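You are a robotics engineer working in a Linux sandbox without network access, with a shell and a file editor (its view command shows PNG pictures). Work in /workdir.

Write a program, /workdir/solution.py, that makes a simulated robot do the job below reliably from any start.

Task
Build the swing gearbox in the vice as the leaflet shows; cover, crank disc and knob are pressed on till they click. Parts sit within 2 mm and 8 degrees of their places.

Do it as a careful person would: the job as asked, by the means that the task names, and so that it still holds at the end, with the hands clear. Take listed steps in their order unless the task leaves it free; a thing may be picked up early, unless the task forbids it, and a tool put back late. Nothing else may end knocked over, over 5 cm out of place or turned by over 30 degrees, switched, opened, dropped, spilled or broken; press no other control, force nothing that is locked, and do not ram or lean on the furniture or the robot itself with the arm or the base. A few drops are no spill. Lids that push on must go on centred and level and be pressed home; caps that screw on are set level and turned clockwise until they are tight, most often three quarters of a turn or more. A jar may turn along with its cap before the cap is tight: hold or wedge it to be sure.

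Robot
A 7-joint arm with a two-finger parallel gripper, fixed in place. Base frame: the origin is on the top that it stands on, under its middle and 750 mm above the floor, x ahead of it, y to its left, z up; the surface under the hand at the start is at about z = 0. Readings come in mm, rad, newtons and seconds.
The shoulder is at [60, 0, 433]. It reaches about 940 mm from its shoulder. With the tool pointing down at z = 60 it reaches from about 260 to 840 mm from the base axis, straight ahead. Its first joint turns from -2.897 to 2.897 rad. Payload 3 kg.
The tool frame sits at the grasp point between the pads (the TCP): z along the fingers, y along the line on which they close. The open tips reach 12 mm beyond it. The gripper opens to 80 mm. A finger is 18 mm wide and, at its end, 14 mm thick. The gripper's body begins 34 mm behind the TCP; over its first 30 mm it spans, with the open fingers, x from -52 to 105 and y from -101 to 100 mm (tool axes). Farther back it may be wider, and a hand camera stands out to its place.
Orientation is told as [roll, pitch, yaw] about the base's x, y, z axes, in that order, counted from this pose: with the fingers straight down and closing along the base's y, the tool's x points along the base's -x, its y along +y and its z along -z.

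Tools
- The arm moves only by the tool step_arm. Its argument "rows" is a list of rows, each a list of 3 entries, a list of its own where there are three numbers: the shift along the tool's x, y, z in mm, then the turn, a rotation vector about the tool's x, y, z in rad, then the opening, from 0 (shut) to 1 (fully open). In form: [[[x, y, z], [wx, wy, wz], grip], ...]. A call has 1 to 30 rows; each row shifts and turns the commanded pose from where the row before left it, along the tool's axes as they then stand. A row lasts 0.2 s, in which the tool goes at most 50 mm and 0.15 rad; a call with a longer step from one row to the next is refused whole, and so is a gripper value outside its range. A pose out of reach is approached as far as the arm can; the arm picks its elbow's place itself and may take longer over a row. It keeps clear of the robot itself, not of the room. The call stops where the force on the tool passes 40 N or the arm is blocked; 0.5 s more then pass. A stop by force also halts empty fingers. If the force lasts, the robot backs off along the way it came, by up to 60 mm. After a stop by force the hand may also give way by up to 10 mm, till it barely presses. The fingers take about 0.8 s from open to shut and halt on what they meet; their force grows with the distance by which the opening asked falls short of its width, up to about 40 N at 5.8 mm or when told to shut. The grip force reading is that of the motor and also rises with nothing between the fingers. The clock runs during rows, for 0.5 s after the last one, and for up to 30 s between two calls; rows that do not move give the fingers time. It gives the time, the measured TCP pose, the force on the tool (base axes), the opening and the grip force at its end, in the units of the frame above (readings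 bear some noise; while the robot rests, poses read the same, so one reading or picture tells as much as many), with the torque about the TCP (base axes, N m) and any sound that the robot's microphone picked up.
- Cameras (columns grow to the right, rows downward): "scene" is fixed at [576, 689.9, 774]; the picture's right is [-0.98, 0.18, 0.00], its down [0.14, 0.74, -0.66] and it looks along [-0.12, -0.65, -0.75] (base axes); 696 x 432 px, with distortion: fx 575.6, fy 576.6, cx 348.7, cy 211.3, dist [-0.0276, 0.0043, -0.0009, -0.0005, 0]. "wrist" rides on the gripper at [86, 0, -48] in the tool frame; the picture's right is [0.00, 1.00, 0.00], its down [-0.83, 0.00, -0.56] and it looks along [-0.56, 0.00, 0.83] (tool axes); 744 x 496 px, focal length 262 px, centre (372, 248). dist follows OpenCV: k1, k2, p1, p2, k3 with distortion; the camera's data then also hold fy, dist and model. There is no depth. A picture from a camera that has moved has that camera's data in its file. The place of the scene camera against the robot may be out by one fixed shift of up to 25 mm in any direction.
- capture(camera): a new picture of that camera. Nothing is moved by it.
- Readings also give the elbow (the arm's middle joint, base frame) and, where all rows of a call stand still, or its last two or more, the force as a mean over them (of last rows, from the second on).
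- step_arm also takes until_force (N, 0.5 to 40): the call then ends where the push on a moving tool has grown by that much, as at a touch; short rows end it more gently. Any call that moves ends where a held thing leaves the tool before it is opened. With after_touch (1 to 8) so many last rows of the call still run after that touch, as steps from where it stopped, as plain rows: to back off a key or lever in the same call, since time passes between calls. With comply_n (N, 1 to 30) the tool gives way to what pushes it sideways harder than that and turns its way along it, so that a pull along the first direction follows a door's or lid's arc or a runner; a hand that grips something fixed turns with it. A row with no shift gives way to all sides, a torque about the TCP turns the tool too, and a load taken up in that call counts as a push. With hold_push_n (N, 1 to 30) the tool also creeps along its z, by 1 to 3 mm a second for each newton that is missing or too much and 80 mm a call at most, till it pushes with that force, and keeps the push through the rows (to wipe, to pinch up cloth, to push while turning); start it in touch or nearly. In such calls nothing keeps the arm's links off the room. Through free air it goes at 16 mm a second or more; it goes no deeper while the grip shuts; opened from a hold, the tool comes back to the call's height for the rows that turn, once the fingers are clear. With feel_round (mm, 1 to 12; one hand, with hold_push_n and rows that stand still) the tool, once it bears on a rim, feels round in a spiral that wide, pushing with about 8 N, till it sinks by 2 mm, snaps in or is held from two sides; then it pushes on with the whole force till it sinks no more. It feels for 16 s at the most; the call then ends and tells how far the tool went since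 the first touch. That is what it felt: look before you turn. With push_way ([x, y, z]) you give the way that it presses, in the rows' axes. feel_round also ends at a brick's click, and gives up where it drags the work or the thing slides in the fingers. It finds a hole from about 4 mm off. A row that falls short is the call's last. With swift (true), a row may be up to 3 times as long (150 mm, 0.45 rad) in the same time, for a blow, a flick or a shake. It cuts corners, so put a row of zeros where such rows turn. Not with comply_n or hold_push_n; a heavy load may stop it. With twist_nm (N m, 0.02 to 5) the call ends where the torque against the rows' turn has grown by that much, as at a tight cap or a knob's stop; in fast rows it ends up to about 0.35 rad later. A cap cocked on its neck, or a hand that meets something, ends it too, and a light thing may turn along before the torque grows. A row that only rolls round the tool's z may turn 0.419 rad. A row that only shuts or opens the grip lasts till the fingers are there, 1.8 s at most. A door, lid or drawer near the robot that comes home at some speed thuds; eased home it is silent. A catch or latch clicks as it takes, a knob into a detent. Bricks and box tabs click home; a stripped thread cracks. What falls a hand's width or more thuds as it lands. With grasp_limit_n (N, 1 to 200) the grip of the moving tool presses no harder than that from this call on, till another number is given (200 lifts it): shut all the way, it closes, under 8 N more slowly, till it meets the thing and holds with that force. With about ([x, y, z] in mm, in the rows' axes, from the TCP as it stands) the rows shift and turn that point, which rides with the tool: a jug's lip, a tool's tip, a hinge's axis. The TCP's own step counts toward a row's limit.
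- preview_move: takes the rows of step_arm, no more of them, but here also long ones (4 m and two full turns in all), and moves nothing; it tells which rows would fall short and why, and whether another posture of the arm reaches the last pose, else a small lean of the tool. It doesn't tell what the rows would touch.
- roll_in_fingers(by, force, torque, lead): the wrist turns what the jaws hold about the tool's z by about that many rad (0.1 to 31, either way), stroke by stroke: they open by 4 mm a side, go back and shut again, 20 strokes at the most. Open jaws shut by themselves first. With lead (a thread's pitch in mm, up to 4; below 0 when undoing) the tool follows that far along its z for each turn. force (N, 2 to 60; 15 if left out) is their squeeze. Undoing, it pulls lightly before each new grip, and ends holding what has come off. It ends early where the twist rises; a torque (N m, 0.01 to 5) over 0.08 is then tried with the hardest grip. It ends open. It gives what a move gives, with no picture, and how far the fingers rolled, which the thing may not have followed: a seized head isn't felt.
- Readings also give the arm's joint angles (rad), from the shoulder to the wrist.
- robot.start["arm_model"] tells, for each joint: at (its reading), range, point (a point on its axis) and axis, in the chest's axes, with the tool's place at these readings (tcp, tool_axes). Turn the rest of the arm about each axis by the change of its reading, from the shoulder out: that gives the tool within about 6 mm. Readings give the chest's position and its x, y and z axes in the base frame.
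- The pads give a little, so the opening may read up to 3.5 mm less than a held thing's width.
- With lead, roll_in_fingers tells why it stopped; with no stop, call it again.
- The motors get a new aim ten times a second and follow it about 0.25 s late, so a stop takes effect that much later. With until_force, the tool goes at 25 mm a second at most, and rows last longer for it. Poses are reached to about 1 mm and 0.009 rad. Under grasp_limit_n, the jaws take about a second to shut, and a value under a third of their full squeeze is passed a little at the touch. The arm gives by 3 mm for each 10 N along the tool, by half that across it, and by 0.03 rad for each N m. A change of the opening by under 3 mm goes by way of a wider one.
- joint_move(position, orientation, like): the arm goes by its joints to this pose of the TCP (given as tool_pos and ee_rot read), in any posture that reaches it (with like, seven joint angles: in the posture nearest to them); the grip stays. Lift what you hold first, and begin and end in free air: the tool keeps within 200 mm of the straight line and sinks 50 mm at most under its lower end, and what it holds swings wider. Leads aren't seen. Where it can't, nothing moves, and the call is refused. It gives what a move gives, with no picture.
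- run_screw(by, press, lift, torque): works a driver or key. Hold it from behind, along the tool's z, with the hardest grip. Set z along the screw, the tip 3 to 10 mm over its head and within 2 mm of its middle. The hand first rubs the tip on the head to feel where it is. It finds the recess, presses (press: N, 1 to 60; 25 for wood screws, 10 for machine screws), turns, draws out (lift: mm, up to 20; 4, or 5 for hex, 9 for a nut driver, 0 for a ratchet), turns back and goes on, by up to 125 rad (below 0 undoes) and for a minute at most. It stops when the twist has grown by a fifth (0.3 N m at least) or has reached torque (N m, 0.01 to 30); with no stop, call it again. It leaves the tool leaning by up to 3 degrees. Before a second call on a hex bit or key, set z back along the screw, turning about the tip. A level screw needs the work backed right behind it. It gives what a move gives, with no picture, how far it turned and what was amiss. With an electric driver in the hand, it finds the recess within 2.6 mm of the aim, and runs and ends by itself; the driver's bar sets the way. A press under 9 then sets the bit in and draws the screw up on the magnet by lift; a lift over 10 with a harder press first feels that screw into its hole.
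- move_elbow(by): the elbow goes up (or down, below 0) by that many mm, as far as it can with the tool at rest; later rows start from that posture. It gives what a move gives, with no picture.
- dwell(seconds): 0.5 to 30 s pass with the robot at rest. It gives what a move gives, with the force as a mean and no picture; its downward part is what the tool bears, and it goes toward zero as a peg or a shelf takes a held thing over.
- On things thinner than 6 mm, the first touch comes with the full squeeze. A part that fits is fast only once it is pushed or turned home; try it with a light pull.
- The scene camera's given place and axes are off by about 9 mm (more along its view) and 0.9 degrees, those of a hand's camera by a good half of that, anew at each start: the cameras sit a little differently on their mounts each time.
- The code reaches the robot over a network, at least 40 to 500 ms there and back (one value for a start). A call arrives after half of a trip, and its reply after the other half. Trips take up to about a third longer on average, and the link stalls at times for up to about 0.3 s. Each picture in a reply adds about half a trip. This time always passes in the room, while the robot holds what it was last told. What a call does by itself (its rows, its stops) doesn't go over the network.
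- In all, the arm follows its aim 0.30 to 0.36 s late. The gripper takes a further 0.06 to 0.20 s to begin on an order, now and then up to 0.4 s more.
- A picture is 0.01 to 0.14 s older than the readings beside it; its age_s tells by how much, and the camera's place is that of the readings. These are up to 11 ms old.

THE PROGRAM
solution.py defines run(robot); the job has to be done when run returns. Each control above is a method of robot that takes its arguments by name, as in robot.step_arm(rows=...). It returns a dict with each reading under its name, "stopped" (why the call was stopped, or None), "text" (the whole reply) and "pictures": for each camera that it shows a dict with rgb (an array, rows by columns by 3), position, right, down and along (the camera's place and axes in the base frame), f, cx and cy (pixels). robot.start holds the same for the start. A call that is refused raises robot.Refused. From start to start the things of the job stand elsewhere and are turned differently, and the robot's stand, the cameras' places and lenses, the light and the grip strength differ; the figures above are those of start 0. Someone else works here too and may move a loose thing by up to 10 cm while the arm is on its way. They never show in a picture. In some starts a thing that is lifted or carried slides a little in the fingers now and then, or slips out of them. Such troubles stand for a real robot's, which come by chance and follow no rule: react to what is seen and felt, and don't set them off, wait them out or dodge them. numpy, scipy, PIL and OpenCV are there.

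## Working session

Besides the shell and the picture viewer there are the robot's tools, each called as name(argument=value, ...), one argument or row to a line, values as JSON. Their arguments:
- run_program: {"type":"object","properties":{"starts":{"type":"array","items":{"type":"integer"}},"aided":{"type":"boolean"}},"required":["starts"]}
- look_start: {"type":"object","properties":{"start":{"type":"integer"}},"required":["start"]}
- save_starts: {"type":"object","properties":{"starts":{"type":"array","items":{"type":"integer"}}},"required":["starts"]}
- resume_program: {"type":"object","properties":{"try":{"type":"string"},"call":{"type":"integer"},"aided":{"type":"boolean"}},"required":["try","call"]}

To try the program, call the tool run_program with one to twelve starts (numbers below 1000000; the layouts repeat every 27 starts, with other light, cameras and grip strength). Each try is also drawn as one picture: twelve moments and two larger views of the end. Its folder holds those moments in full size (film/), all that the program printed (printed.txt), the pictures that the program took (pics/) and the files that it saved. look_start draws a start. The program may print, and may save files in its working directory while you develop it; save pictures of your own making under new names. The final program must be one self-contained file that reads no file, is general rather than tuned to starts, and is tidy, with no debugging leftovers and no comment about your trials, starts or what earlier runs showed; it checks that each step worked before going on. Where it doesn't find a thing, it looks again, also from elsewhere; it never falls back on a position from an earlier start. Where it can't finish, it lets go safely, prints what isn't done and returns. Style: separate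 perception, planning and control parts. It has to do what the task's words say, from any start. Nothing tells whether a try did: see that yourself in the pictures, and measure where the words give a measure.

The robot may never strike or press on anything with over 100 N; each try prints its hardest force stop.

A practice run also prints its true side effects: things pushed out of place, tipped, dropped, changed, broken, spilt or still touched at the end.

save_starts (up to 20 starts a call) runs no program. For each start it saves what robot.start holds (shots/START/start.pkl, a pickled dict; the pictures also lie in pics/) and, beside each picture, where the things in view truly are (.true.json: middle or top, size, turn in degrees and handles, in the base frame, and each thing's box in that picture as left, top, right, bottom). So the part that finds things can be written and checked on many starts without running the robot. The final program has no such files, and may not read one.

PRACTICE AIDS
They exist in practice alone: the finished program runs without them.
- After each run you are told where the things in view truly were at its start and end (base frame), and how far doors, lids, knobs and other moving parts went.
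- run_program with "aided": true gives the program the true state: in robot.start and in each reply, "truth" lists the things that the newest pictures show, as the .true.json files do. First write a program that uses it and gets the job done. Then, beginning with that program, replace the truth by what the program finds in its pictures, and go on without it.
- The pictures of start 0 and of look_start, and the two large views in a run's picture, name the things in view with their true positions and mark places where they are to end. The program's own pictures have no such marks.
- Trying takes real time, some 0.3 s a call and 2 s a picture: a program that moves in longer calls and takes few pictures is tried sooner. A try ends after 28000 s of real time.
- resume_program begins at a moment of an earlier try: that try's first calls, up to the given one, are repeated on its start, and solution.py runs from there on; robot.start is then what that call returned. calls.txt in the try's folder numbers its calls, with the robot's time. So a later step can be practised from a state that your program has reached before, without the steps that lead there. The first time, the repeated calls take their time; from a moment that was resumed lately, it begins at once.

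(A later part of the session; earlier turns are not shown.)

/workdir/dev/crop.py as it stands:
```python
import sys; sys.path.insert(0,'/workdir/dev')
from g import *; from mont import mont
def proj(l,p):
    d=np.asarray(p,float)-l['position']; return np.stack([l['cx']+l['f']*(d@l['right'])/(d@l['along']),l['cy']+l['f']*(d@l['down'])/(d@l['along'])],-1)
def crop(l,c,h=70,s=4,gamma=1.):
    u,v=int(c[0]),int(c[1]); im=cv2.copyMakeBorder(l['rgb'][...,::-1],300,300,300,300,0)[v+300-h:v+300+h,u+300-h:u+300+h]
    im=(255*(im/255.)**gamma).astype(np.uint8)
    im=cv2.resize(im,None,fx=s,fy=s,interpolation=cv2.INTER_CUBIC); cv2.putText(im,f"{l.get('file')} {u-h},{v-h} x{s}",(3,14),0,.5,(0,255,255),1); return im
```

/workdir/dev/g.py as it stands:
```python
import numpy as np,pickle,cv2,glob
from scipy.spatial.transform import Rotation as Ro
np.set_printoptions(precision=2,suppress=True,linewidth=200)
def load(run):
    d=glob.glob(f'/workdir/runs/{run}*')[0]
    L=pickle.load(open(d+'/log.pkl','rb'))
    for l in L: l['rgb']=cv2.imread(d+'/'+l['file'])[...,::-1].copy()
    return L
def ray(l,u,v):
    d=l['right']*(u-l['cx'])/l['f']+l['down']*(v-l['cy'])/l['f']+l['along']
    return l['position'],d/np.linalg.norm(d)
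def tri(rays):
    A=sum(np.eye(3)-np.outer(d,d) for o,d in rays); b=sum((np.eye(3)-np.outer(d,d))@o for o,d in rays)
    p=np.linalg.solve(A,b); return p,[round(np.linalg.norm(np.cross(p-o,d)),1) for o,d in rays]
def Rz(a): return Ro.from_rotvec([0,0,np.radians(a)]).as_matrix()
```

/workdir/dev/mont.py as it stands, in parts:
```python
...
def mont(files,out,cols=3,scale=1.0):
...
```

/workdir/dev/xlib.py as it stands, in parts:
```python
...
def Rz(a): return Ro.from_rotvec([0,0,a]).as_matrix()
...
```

View /workdir/v/a.png

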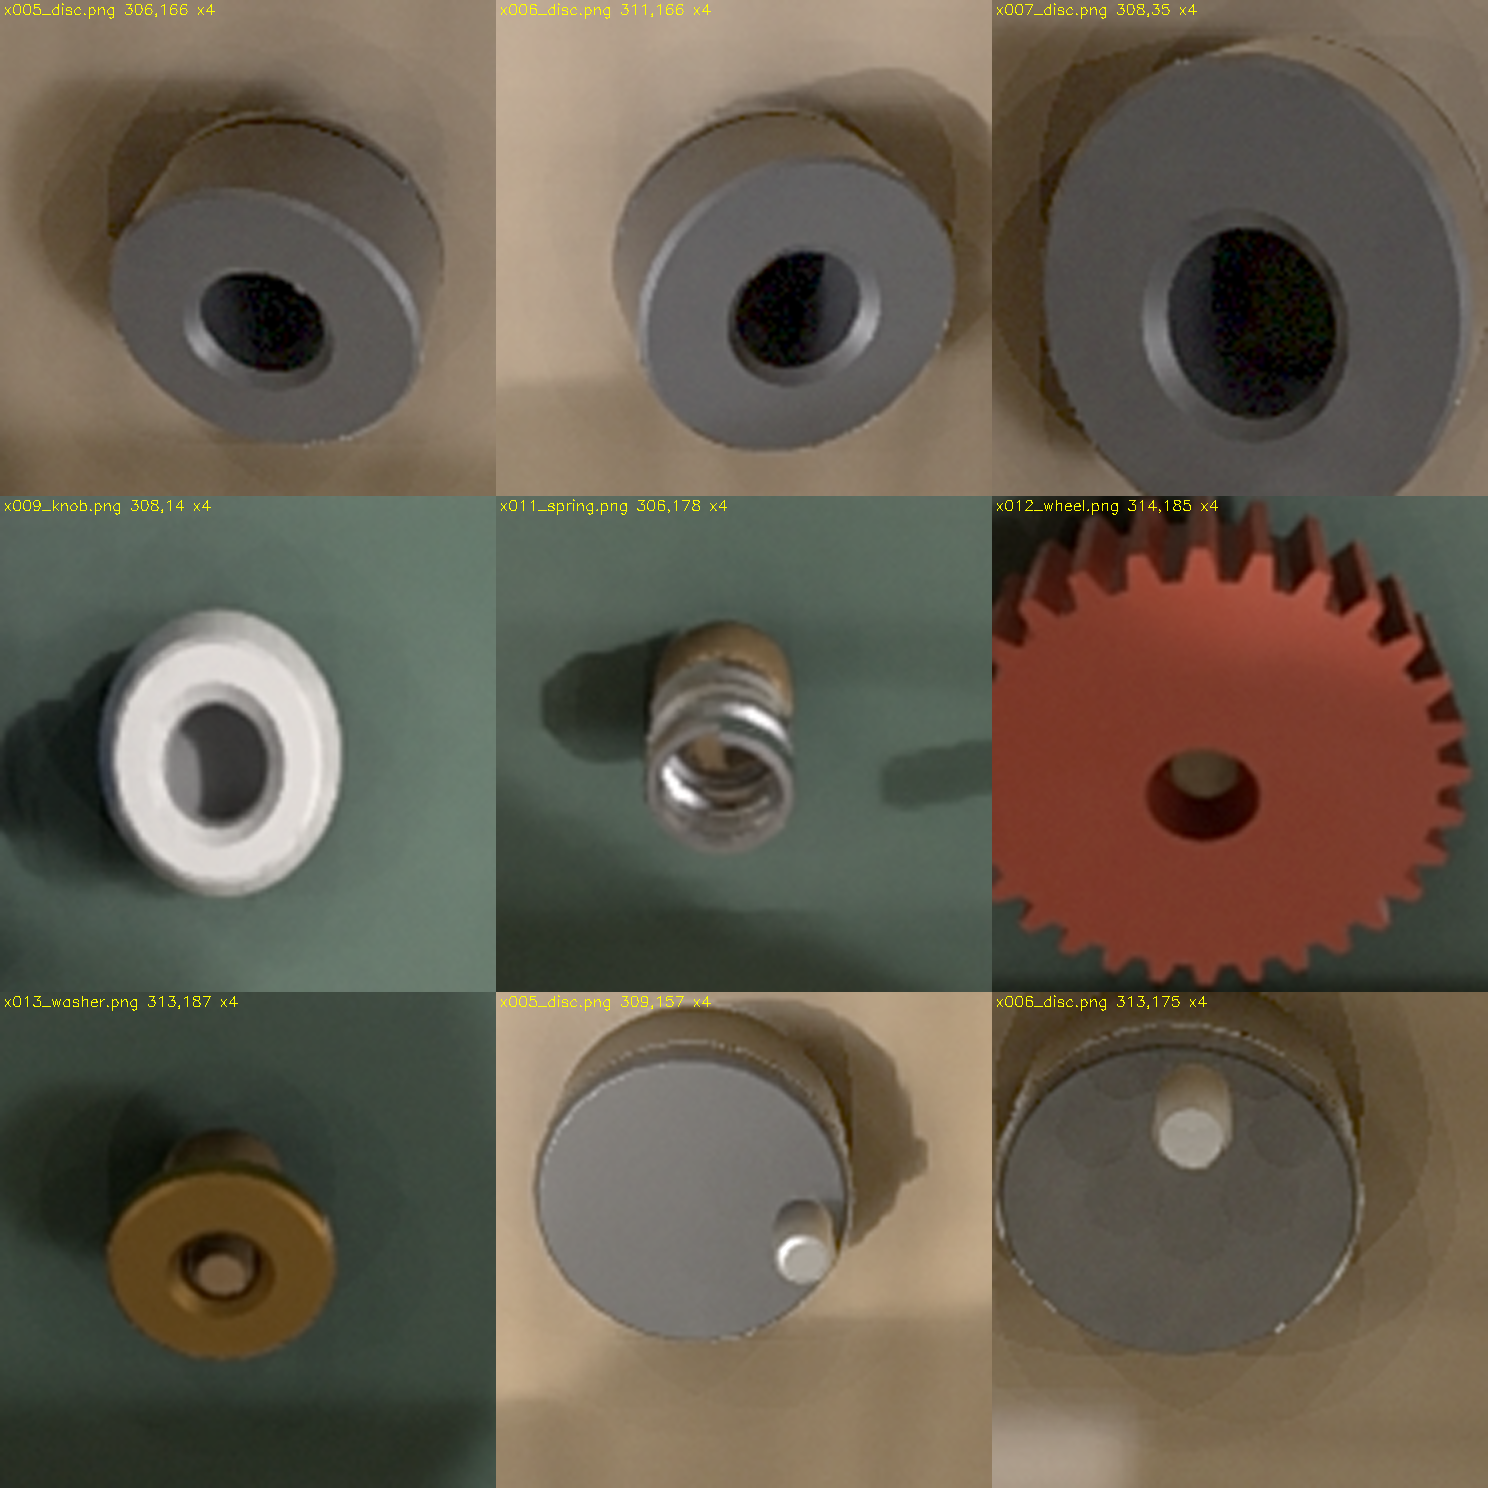

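View /workdir/v/b.png

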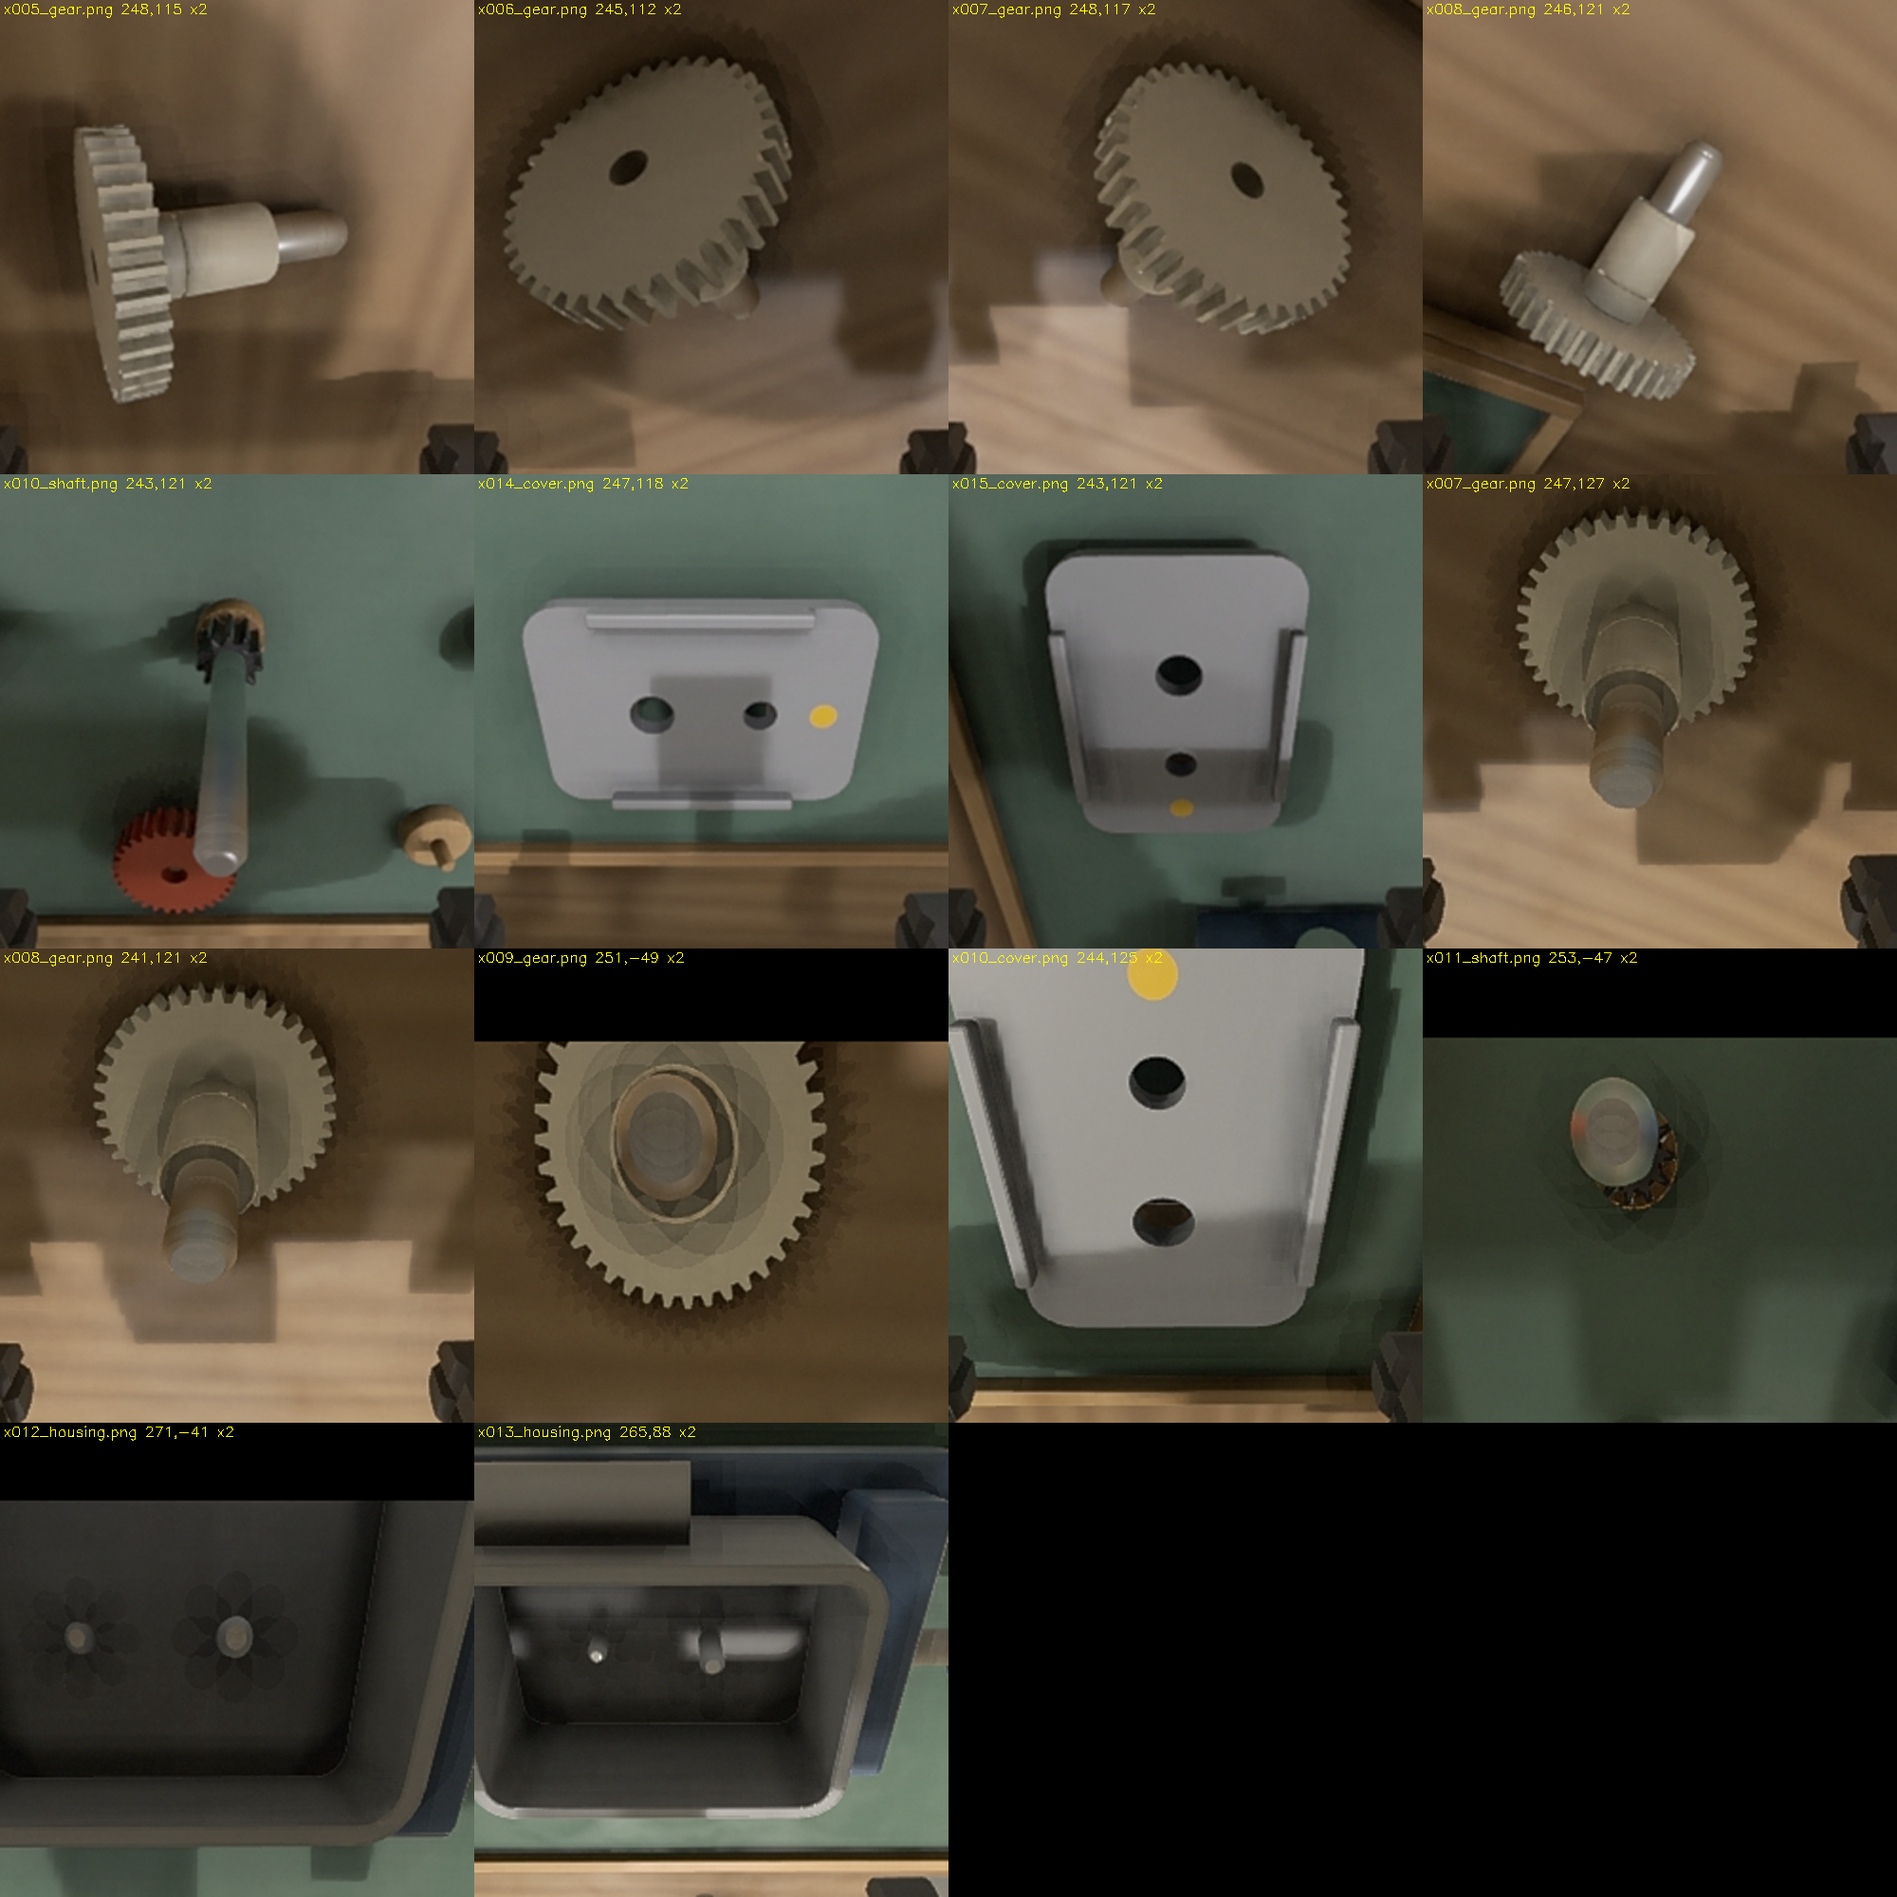

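```bash
cd /workdir; cat > dev/ba0.py <<'E'
import sys; sys.path.insert(0,'/workdir/dev')
from crop import *
from scipy.optimize import least_squares
CAM_T=np.array([86.,0,-49.2]); CAM_R=Ro.from_matrix(np.array([[0,1,0],[-.827,0,-.562],[-.562,0,.827]]).T).as_matrix()
G0=dict(hx=36,hy=25,hix=33,hiy=22,hz=62,hcx=0,hcy=0,cx=36,cy=25,cz=20,h1=-11,h2=11,r1=3.3,r2=4,dx=-25,dr=3,wr=3.25,wz=24,sr=8,sz=21,tx=215,ty=95,tz=13,fz=8,f=262.1,k1=0)
def seg(a,b,n):
    a,b=np.array(a,float),np.array(b,float); t=np.linspace(0,1,n)[:,None]; return a+t*(b-a),np.tile((b-a)/np.linalg.norm(b-a),(n,1))
def rect(c,hx,hy,z,m,n):
    S=[seg([hx,-hy+m,z],[hx,hy-m,z],n),seg([hx-m,hy,z],[-hx+m,hy,z],n),seg([-hx,hy-m,z],[-hx,-hy+m,z],n),seg([-hx+m,-hy,z],[hx-m,-hy,z],n)]
    return np.vstack([s[0] for s in S])+[*c,0],np.vstack([s[1] for s in S])
def circ(c,r,n=20):
    a=np.arange(n)*2*np.pi/n; return np.array(c)+r*np.c_[np.cos(a),np.sin(a),0*a],np.c_[-np.sin(a),np.cos(a),0*a]
def model(g):
    # side: +1 used only when outward normal faces the camera, -1 only when facing away, 0 always
    E=[(rect((g['hcx'],g['hcy']),g['hx'],g['hy'],g['hz'],9,12),0),(rect((g['hcx'],g['hcy']),g['hix'],g['hiy'],g['hz'],7,12),0),(rect((145,40),g['cx'],g['cy'],g['cz'],9,10),-1),
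       (circ((145+g['h1'],40,g['cz']),g['r1']),0),(circ((145+g['h2'],40,g['cz']),g['r2']),0),(circ((145+g['dx'],40,g['cz']),g['dr']),0),
       (circ((-175,20,g['wz']),g['wr']),0),(circ((-115,-55,g['sz']),g['sr']),-1),(rect((0,0),g['tx'],g['ty'],g['tz'],4,40),0),(rect((0,0),220,100,g['tz'],4,40),1)]
    return np.vstack([e[0][0] for e in E]),np.vstack([e[0][1] for e in E]),np.concatenate([[e[1]]*len(e[0][0]) for e in E]),np.concatenate([[i]*len(e[0][0]) for i,e in enumerate(E)])
def campose(l,c,src='cam',d=None):
    if src=='cam': R=Ro.from_matrix(np.c_[l['right'],l['down'],l['along']]).as_matrix(); t=l['position']
    else: R=l['R']@CAM_R; t=l['p']+l['R']@CAM_T
    m=c[:6] if d is None else c[:6]+d
    t=t+R@m[:3]; R=R@Ro.from_rotvec(m[3:6]/1000).as_matrix()
    A=Rz(-(l['ty']+c[9])); return A@R,A@(t-l['C']-c[6:9])
def pr(R,t,P,g):
    X=(P-t)@R; x=X[:,:2]/np.maximum(X[:,2:],1); return x*(1+g['k1']*(x**2).sum(1,keepdims=True))*g['f']+[371.5,247.5]
def free(u):
    a=abs(u[:,0]-372); return (a<366)&(u[:,1]>6)&(u[:,1]<420)&~((u[:,1]>300)&(a>75)&(a<180+(u[:,1]-300)*.9))
def measure(l,R,t,g,k):
    P,Tn,side,eid=model(g); u=pr(R,t,P,g); d=pr(R,t,P+.2*Tn,g)-u; d/=np.linalg.norm(d,axis=1)[:,None]+1e-9; n=np.c_[d[:,1],-d[:,0]]
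    face=np.sign(((t-P)*np.cross(Tn,[0,0,1])).sum(1)); ok=free(u)&((side==0)|(side==face))
    s=np.arange(-k-1,k+1.01,.25); im=l['rgb'].astype(np.float32)
    prof=sum(cv2.remap(im,(u[:,None]+s[None,:,None]*n[:,None]+w*d[:,None]).clip(-9,999).astype(np.float32),None,cv2.INTER_CUBIC) for w in(-1,0,1))/3
    gr=np.linalg.norm(prof[:,4:]-prof[:,:-4],axis=2); s=s[2:-2]
    pk=(gr[:,1:-1]>=gr[:,2:])&(gr[:,1:-1]>gr[:,:-2]); sc=gr[:,1:-1]*pk*np.exp(-.5*(s[1:-1]/k)**2); j=sc.argmax(1)+1; i=np.arange(len(j))
    a,b,c=gr[i,j-1],gr[i,j],gr[i,j+1]; off=s[j]+.25*.5*(a-c)/np.minimum(a-2*b+c,-1e-6); ok&=sc.max(1)>12
    return np.where(ok)[0],(u+off[:,None]*n)[ok],n[ok]
def solve(runs,src='cam',freeg=(),G=G0,sched=(16,10,6,4,3,2,2,2),C=None,verbose=True):
    G=dict(G); C=[np.zeros(10) for r in runs] if C is None else C
    for it,k in enumerate(sched):
        fg=freeg if k<=4 else ()
        M=[[measure(l,*campose(l,c,src),G,k) if (k<8 or l['tag']=='cal') else (np.zeros(0,int),np.zeros((0,2)),np.zeros((0,2))) for l in L] for L,c in zip(runs,C)]
        def res(x,split=False):
            g=dict(G,**dict(zip(fg,x[10*len(runs):]))); P=model(g)[0]; o=[]
            for r,L in enumerate(runs):
                for l,(i,u,n) in zip(L,M[r]): o.append(((pr(*campose(l,x[10*r:10*r+10],src),P[i],g)-u)*n).sum(1))
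            return o if split else np.concatenate(o+[x[:10*len(runs)]*.01])
        x=least_squares(res,np.r_[np.concatenate(C),[G[n] for n in fg]],loss='cauchy',f_scale=k/5,x_scale='jac',max_nfev=15).x
        C=[x[10*r:10*r+10] for r in range(len(runs))]; G.update(zip(fg,x[10*len(runs):]))
    if verbose:
        print(src,'med',np.median(abs(res(x))),[round(float(np.median(abs(r))),2) if len(r) else None for r in res(x,True)])
        for c in C: print(c)
        print({k:round(float(v),3) for k,v in G.items()})
    return C,G,M
def getrun(r,C,ty):
    L=load(r)
    for l in L: l['C']=np.array(C+[0.]); l['ty']=ty
    return L
if __name__=='__main__':
    runs=[getrun('007_start11',[540.94,166.17],-135),getrun('007_start25',[540.94,166.17],-135),getrun('007_start12',[450,265],0)]
    fg=[k for k in G0 if k not in('f','k1','fz')]
    C,G,M=solve(runs,'cam',fg)
    solve(runs,'tool',fg,G,(3,2,2),C)
    solve(runs,'cam',fg+['f','k1'],G,(3,2,2),C)
    pickle.dump((C,G),open('/workdir/dev/ba0.pkl','wb'))
    ims=[]
    for r,j in[(0,1),(1,4),(2,0),(2,13)]:
        l=runs[r][j]; im=cv2.resize(l['rgb'][...,::-1],None,fx=1.3,fy=1.3)
        for p in pr(*campose(l,C[r]),model(G)[0][M[r][j][0]],G): cv2.circle(im,tuple((p*1.3).round().astype(int)),1,(0,0,255),-1)
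        ims.append(im)
    mont(ims,'/workdir/v/a.png',2)
E
time python dev/ba0.py
```

```text
cam med 0.16887007784704572 [0.08, 0.16, 0.14, 0.28, 0.17, 0.97, 0.13, 0.09, 0.14, 0.15, 0.15, 0.18, 0.2, 0.86, None, 1.29, 0.31, 0.3, 0.2, 0.48, 0.47, 0.23, 0.11, 0.24, 0.16, 0.16, 0.16, 0.14, 0.12, 0.7, None, 1.1, None, None, 0.36, 0.4, 0.29, 0.34]
[ -1.58  -2.11  -2.5  -13.35  -4.81   1.89  -0.01   0.44   0.12  -0.08]
[ 1.97 -1.15 -0.15  3.26  3.11  1.63 -0.19  0.21 -0.02 -0.  ]
[ 3.61  3.55  1.29  6.72 -0.05  4.46 -0.07 -0.09  0.01  0.01]
{'hx': 36.117, 'hy': 25.065, 'hix': 32.927, 'hiy': 22.004, 'hz': 61.668, 'hcx': -0.012, 'hcy': 0.015, 'cx': 36.038, 'cy': 25.228, 'cz': 20.981, 'h1': -13.017, 'h2': 11.004, 'r1': 3.707, 'r2': 4.898, 'dx': -26.974, 'dr': 2.99, 'wr': 3.211, 'wz': 23.958, 'sr': 7.6, 'sz': 20.87, 'tx': 214.019, 'ty': 94.132, 'tz': 12.547, 'fz': 8.0, 'f': 262.1, 'k1': 0.0}
tool med 0.17768732484579136 [0.12, 0.13, 0.14, 0.18, 0.19, 0.89, 0.29, 0.57, 0.13, 0.17, 0.2, 0.17, 0.2, 0.67, 1.22, 0.68, 0.2, 0.59, 0.3, 0.3, 0.89, 0.15, 0.26, 0.23, 0.16, 0.15, 0.13, 0.29, 0.2, 0.37, None, 0.36, None, None, 0.53, 0.33, 0.4, 0.33]
[ -1.54  -1.94  -2.98 -14.48  -4.57   1.32  -0.12  -0.09   0.23  -0.05]
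[ 1.87 -1.05  0.13  4.31  4.03  0.92  0.02 -0.15 -0.79 -0.01]
[ 3.44  4.06  0.56  6.63  0.66  4.01  0.17 -0.38  0.49 -0.04]
{'hx': 36.105, 'hy': 25.032, 'hix': 32.904, 'hiy': 21.981, 'hz': 62.257, 'hcx': -0.058, 'hcy': -0.009, 'cx': 35.997, 'cy': 25.266, 'cz': 21.49, 'h1': -13.004, 'h2': 10.981, 'r1': 3.666, 'r2': 4.858, 'dx': -26.956, 'dr': 2.97, 'wr': 3.221, 'wz': 24.536, 'sr': 7.659, 'sz': 21.237, 'tx': 214.066, 'ty': 94.183, 'tz': 12.982, 'fz': 8.0, 'f': 262.1, 'k1': 0.0}
cam med 0.1604755758288298 [0.1, 0.16, 0.15, 0.24, 0.14, 0.84, 0.31, 0.64, 0.14, 0.14, 0.13, 0.18, 0.19, 0.64, 1.2, 0.77, 0.4, 0.23, 0.19, 0.53, 0.57, 0.13, 0.12, 0.25, 0.16, 0.15, 0.14, 0.13, 0.11, 0.77, None, 0.38, None, None, 0.33, 0.28, 0.25, 0.34]
[ -1.54  -1.93  -2.36 -13.09  -4.87   1.67  -0.01   0.47   0.26  -0.06]
[ 1.99 -1.1   0.09  3.36  3.06  1.66 -0.17  0.21 -0.07 -0.01]
[ 3.59  3.55  1.55  6.79 -0.02  4.51 -0.08 -0.09 -0.08  0.01]
{'hx': 36.113, 'hy': 25.062, 'hix': 32.921, 'hiy': 21.997, 'hz': 61.729, 'hcx': -0.017, 'hcy': 0.011, 'cx': 36.019, 'cy': 25.243, 'cz': 21.087, 'h1': -13.01, 'h2': 10.997, 'r1': 3.7, 'r2': 4.899, 'dx': -26.951, 'dr': 2.986, 'wr': 3.217, 'wz': 24.052, 'sr': 7.622, 'sz': 20.903, 'tx': 214.025, 'ty': 94.133, 'tz': 12.675, 'fz': 8.0, 'f': 261.669, 'k1': -0.0}
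real	0m28.197s
user	0m41.318s
sys	0m0.127s
```

View /workdir/v/a.png

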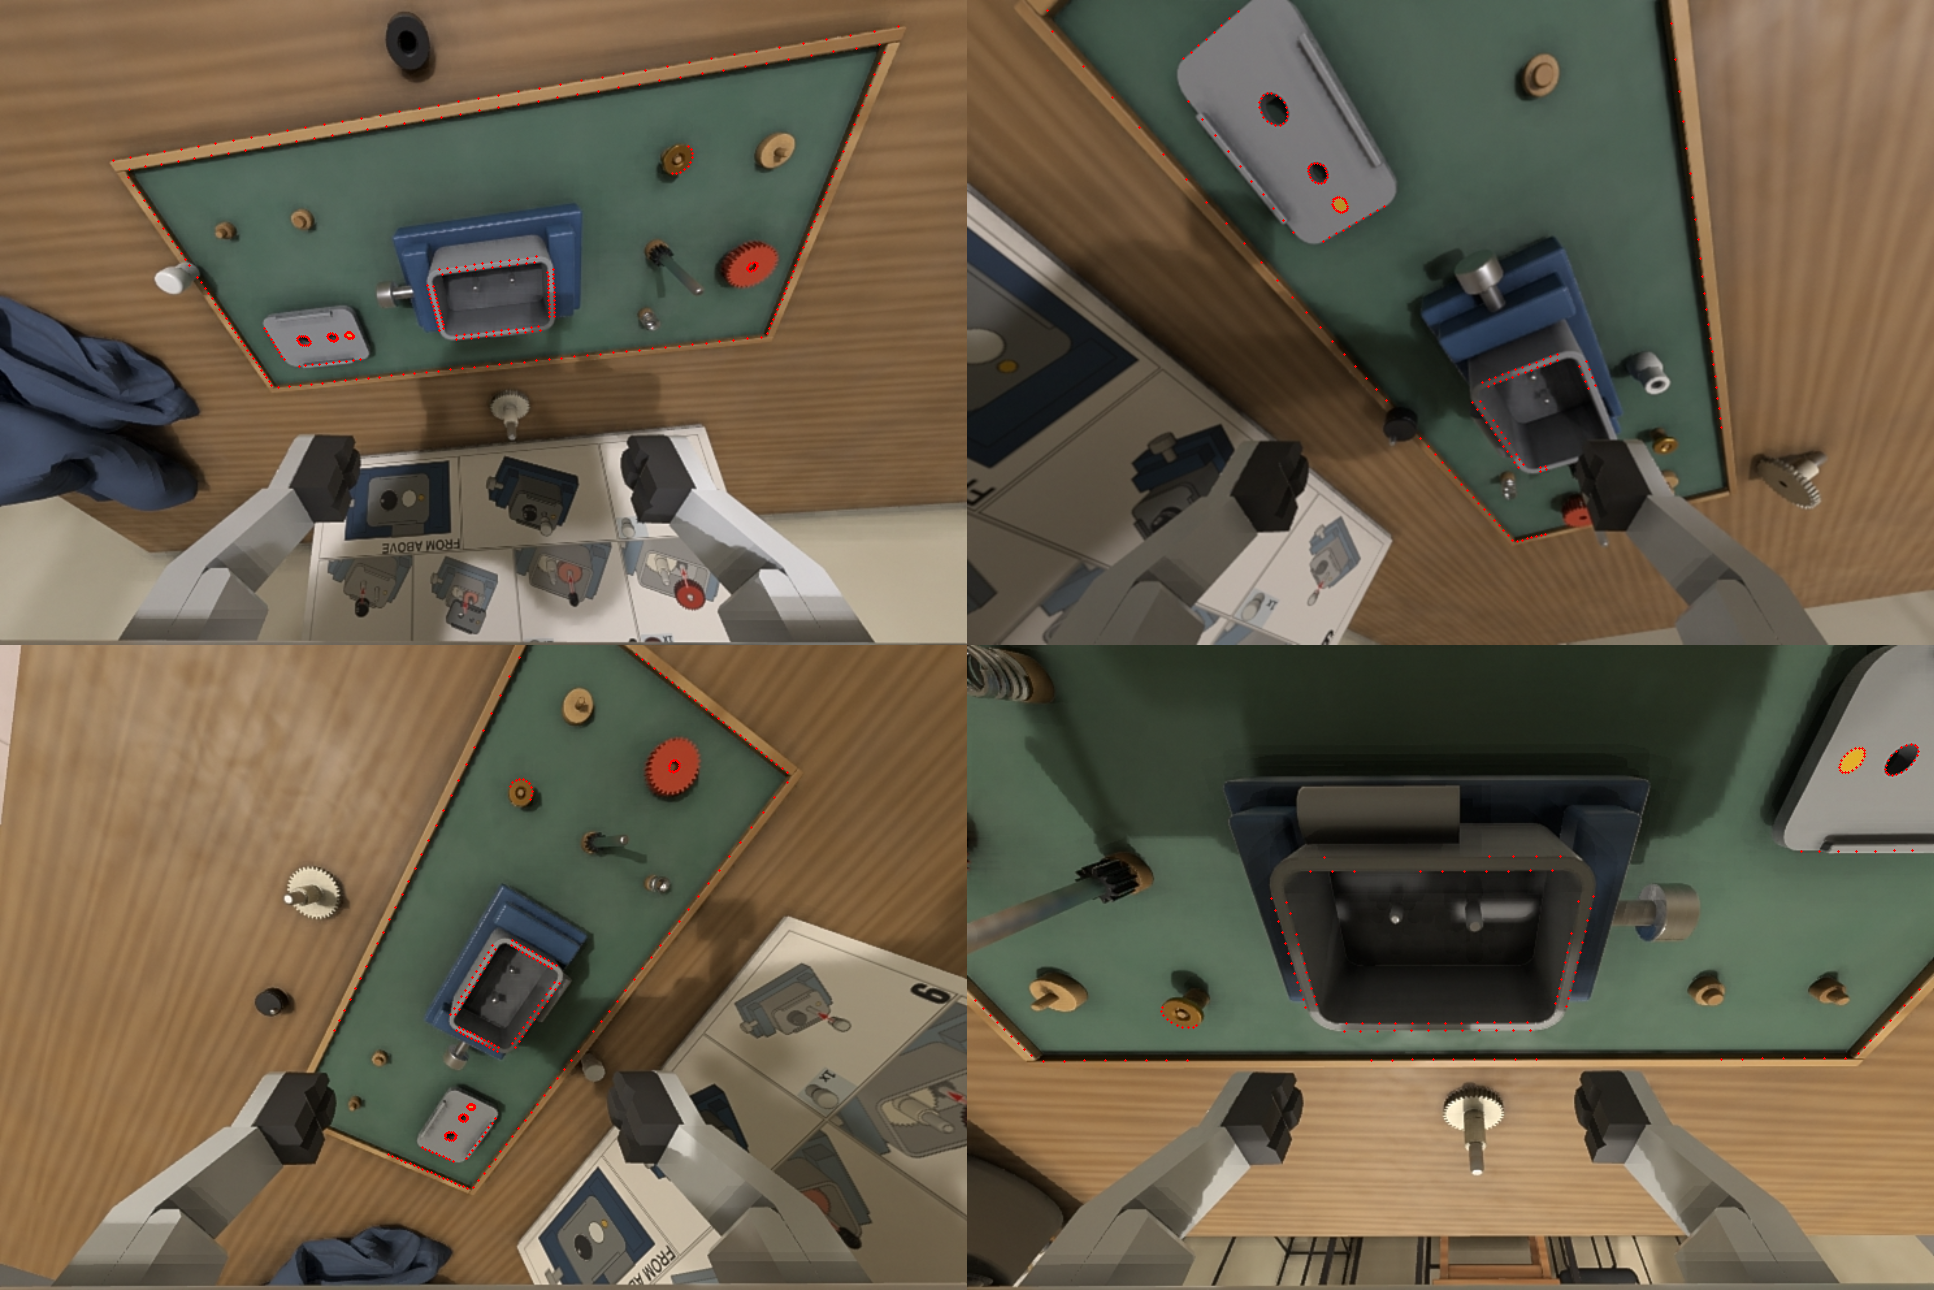

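```bash
cd /workdir; cat > dev/ba1.py <<'E'
from ba0 import *
runs=[getrun('007_start11',[540.94,166.17],-135),getrun('007_start25',[540.94,166.17],-135),getrun('007_start12',[450,265],0)]
C,G=pickle.load(open('/workdir/dev/ba0.pkl','rb'))
G.update(hz=62,hcx=0,hcy=0,cz=21,h1=-13,h2=11,dx=-27,wz=24,tz=13,tx=214,ty=94)
C,G,M=solve(runs,'cam',['hz','tz','sz'],G,(3,2,2),C)
pickle.dump((C,G),open('/workdir/dev/ba1.pkl','wb'))
P=model(G)[0]
for r,L in enumerate(runs):
    for l,(i,u,n) in zip(L,M[r]):
        R=np.c_[l['right'],l['down'],l['along']]
        s=f"{l['tag']:8s} cam-in-tool {l['R'].T@(l['position']-l['p'])} {1000*Ro.from_matrix(l['R']@CAM_R@R.T).as_rotvec()} age {l['age_s']}"
        if len(i)>100:
            c=C[r].copy(); c[6:]=0
            R0,t0=campose(l,c)
            x=least_squares(lambda x:((pr(Ro.from_rotvec(x[3:]/1000).as_matrix()@R0,t0+x[:3],P[i],G)-u)*n).sum(1),np.zeros(6),loss='cauchy',f_scale=.3)
            s+=f" pnp {x.x} {np.median(abs(x.fun)):.2f}"
        print(s)
E
python dev/ba1.py
python - <<'E'
import sys; sys.path.insert(0,'dev')
from crop import *
L=load('007_start12'); L2=load('004')
mont([crop(L[13],(250,370),80,6,.55),crop(L2[10],(510,370),80,6,.55),crop(L[13],(375,210),80,6,.6),crop(L2[11],(380,250),80,6,.6)],'v/a.png',2)
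E
```

```text
cam med 0.1765069973835106 [0.08, 0.18, 0.19, 0.29, 0.16, 0.86, 0.26, 1.08, 0.14, 0.12, 0.17, 0.18, 0.18, 0.36, 0.82, 0.29, 0.4, 0.26, 0.19, 0.61, 0.51, 0.31, 0.12, 0.26, 0.16, 0.17, 0.18, 0.13, 0.12, 0.88, None, 0.13, None, None, 0.31, 0.35, 0.31, 0.31]
[ -1.44  -2.27  -2.39 -13.83  -5.36   2.44  -0.02   0.45  -0.01  -0.11]
[ 1.96 -1.31  0.09  3.02  3.03  1.8  -0.17  0.19 -0.31 -0.02]
[ 3.61  3.41  1.45  6.46 -0.03  4.38 -0.07 -0.1  -0.19  0.01]
{'hx': 36.117, 'hy': 25.065, 'hix': 32.927, 'hiy': 22.004, 'hz': 61.691, 'hcx': 0.0, 'hcy': 0.0, 'cx': 36.038, 'cy': 25.228, 'cz': 21.0, 'h1': -13.0, 'h2': 11.0, 'r1': 3.707, 'r2': 4.898, 'dx': -27.0, 'dr': 2.99, 'wr': 3.211, 'wz': 24.0, 'sr': 7.6, 'sz': 20.896, 'tx': 214.0, 'ty': 94.0, 'tz': 12.67, 'fz': 8.0, 'f': 262.1, 'k1': 0.0}
cal      cam-in-tool [ 85.76   0.32 -49.27] [-0.98  1.1   0.72] age 0.051 pnp [ 0.34  0.02 -0.15  1.57 -0.3   2.01] 0.09
cal      cam-in-tool [ 85.77  -0.06 -49.04] [-1.85  0.36 -1.3 ] age 0.053 pnp [ 0.3   0.1   0.29  0.48 -0.8   1.84] 0.14
cal      cam-in-tool [ 85.84   0.38 -49.1 ] [-1.54  1.21 -0.08] age 0.04 pnp [ 0.19  0.58 -0.32 -0.17  0.83  1.6 ] 0.08
cal      cam-in-tool [ 85.67  -0.2  -49.52] [-0.78  1.49  0.01] age 0.028 pnp [-0.19  0.12 -0.31 -0.64 -1.99  2.27] 0.19
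cal      cam-in-tool [ 85.96   0.46 -49.09] [-1.48  0.87 -0.09] age 0.034 pnp [ 0.15  0.37 -0.12  1.63 -1.02  1.98] 0.10
disc     cam-in-tool [ 85.86   0.03 -49.29] [-0.49 -2.79 -0.44] age 0.051
disc     cam-in-tool [ 86.09  -0.27 -49.03] [ 0.09  0.75 -1.78] age 0.041
disc     cam-in-tool [ 85.77   0.07 -49.  ] [-1.15  1.31 -0.96] age 0.041
cal      cam-in-tool [ 86.04   0.37 -49.18] [ 0.05 -0.98 -1.06] age 0.102 pnp [ 0.02 -0.05  0.3   1.12  0.34  0.13] 0.11
cal      cam-in-tool [ 86.45  -0.   -49.27] [ 0.31  0.69 -1.83] age 0.111 pnp [ 0.2   0.48  0.44 -1.41  0.58  0.21] 0.13
cal      cam-in-tool [ 85.73   0.01 -49.17] [ 0.04 -0.68 -0.4 ] age 0.105 pnp [ 0.51  0.22  0.21  0.28  1.84 -0.21] 0.08
cal      cam-in-tool [ 85.63  -0.72 -49.04] [ 0.62 -1.64 -1.73] age 0.091 pnp [0.26 0.27 0.38 0.14 0.71 0.46] 0.19
cal      cam-in-tool [ 86.05   0.4  -49.27] [-0.21 -1.37 -0.99] age 0.081 pnp [-0.05  0.21  0.36  0.75 -0.02 -0.52] 0.10
gear     cam-in-tool [ 85.59   0.24 -49.33] [ 1.   -0.74 -0.26] age 0.092
gear     cam-in-tool [ 85.58   0.02 -49.4 ] [0.59 0.67 0.07] age 0.111
gear     cam-in-tool [ 85.84  -0.4  -48.9 ] [-0.11 -0.88 -1.43] age 0.094
gear     cam-in-tool [ 86.04   0.38 -49.03] [ 1.62  0.72 -0.04] age 0.111
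knob     cam-in-tool [ 86.18  -0.01 -48.86] [-0.04  1.58 -1.52] age 0.107
shaft    cam-in-tool [ 85.82   0.37 -49.27] [ 0.35 -1.21  0.12] age 0.094
spring   cam-in-tool [ 85.83   0.32 -48.86] [-0.04  0.86  0.54] age 0.1
wheel    cam-in-tool [ 85.77   0.09 -49.1 ] [ 1.27 -0.72 -1.63] age 0.089
washer   cam-in-tool [ 85.73   0.36 -49.33] [ 0.73  0.41 -0.65] age 0.102
cover    cam-in-tool [ 86.15  -0.05 -49.33] [-0.07 -0.05 -2.13] age 0.08 pnp [-0.05 -0.13  0.11  3.69  0.01 -1.13] 0.10
cover    cam-in-tool [ 85.7    0.37 -49.2 ] [ 0.28  0.76 -0.84] age 0.087 pnp [ 0.08  0.12  0.2   0.48  0.39 -0.24] 0.17
cal      cam-in-tool [ 85.98   0.56 -49.31] [ 0.88  0.92 -0.5 ] age 0.043 pnp [ 0.19 -0.5   0.11  2.52  0.21 -0.03] 0.12
cal      cam-in-tool [ 86.35   0.21 -49.17] [ 0.62 -0.44 -1.02] age 0.038 pnp [-0.27 -0.2   0.01  1.53 -1.11 -0.12] 0.13
cal      cam-in-tool [ 85.65  -0.02 -49.03] [-0.1  -0.31 -1.01] age 0.045 pnp [-0.   -0.09  0.27  1.03 -0.03 -0.22] 0.13
cal      cam-in-tool [ 85.54  -0.39 -48.96] [ 1.35 -0.46 -0.75] age 0.027 pnp [ 0.1  -0.33  0.11  1.73  0.07 -0.3 ] 0.10
cal      cam-in-tool [ 85.83   0.66 -49.15] [ 0.43 -0.11 -1.29] age 0.042 pnp [-0.08 -0.47  0.21  2.07 -0.33  1.  ] 0.08
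disc     cam-in-tool [ 85.9    0.23 -49.13] [ 2.08  0.   -1.81] age 0.015
disc     cam-in-tool [ 86.5   -0.35 -49.47] [ 1.83  0.37 -0.62] age 0.039
gear     cam-in-tool [ 86.71  -0.2  -49.33] [ 1.78  0.92 -0.49] age 0.03
gear     cam-in-tool [ 86.4   -0.32 -49.2 ] [ 1.75 -0.53 -0.97] age 0.031
gear     cam-in-tool [ 86.2   -0.12 -49.3 ] [ 1.97 -0.44 -1.05] age 0.031
cover    cam-in-tool [ 86.2   -0.07 -49.13] [ 1.01  0.72 -1.14] age 0.038 pnp [ 0.26 -0.03  0.52  2.04  3.37  0.48] 0.25
shaft    cam-in-tool [ 86.5   -0.02 -49.13] [ 3.03 -0.2  -0.03] age 0.027
housing  cam-in-tool [ 86.6   -0.49 -49.03] [ 2.53 -0.44 -1.77] age 0.025
housing  cam-in-tool [ 86.4   -0.19 -48.9 ] [ 0.61 -0.39 -1.85] age 0.047 pnp [ 0.12 -0.03  0.42  1.49  0.85 -0.83] 0.24
```

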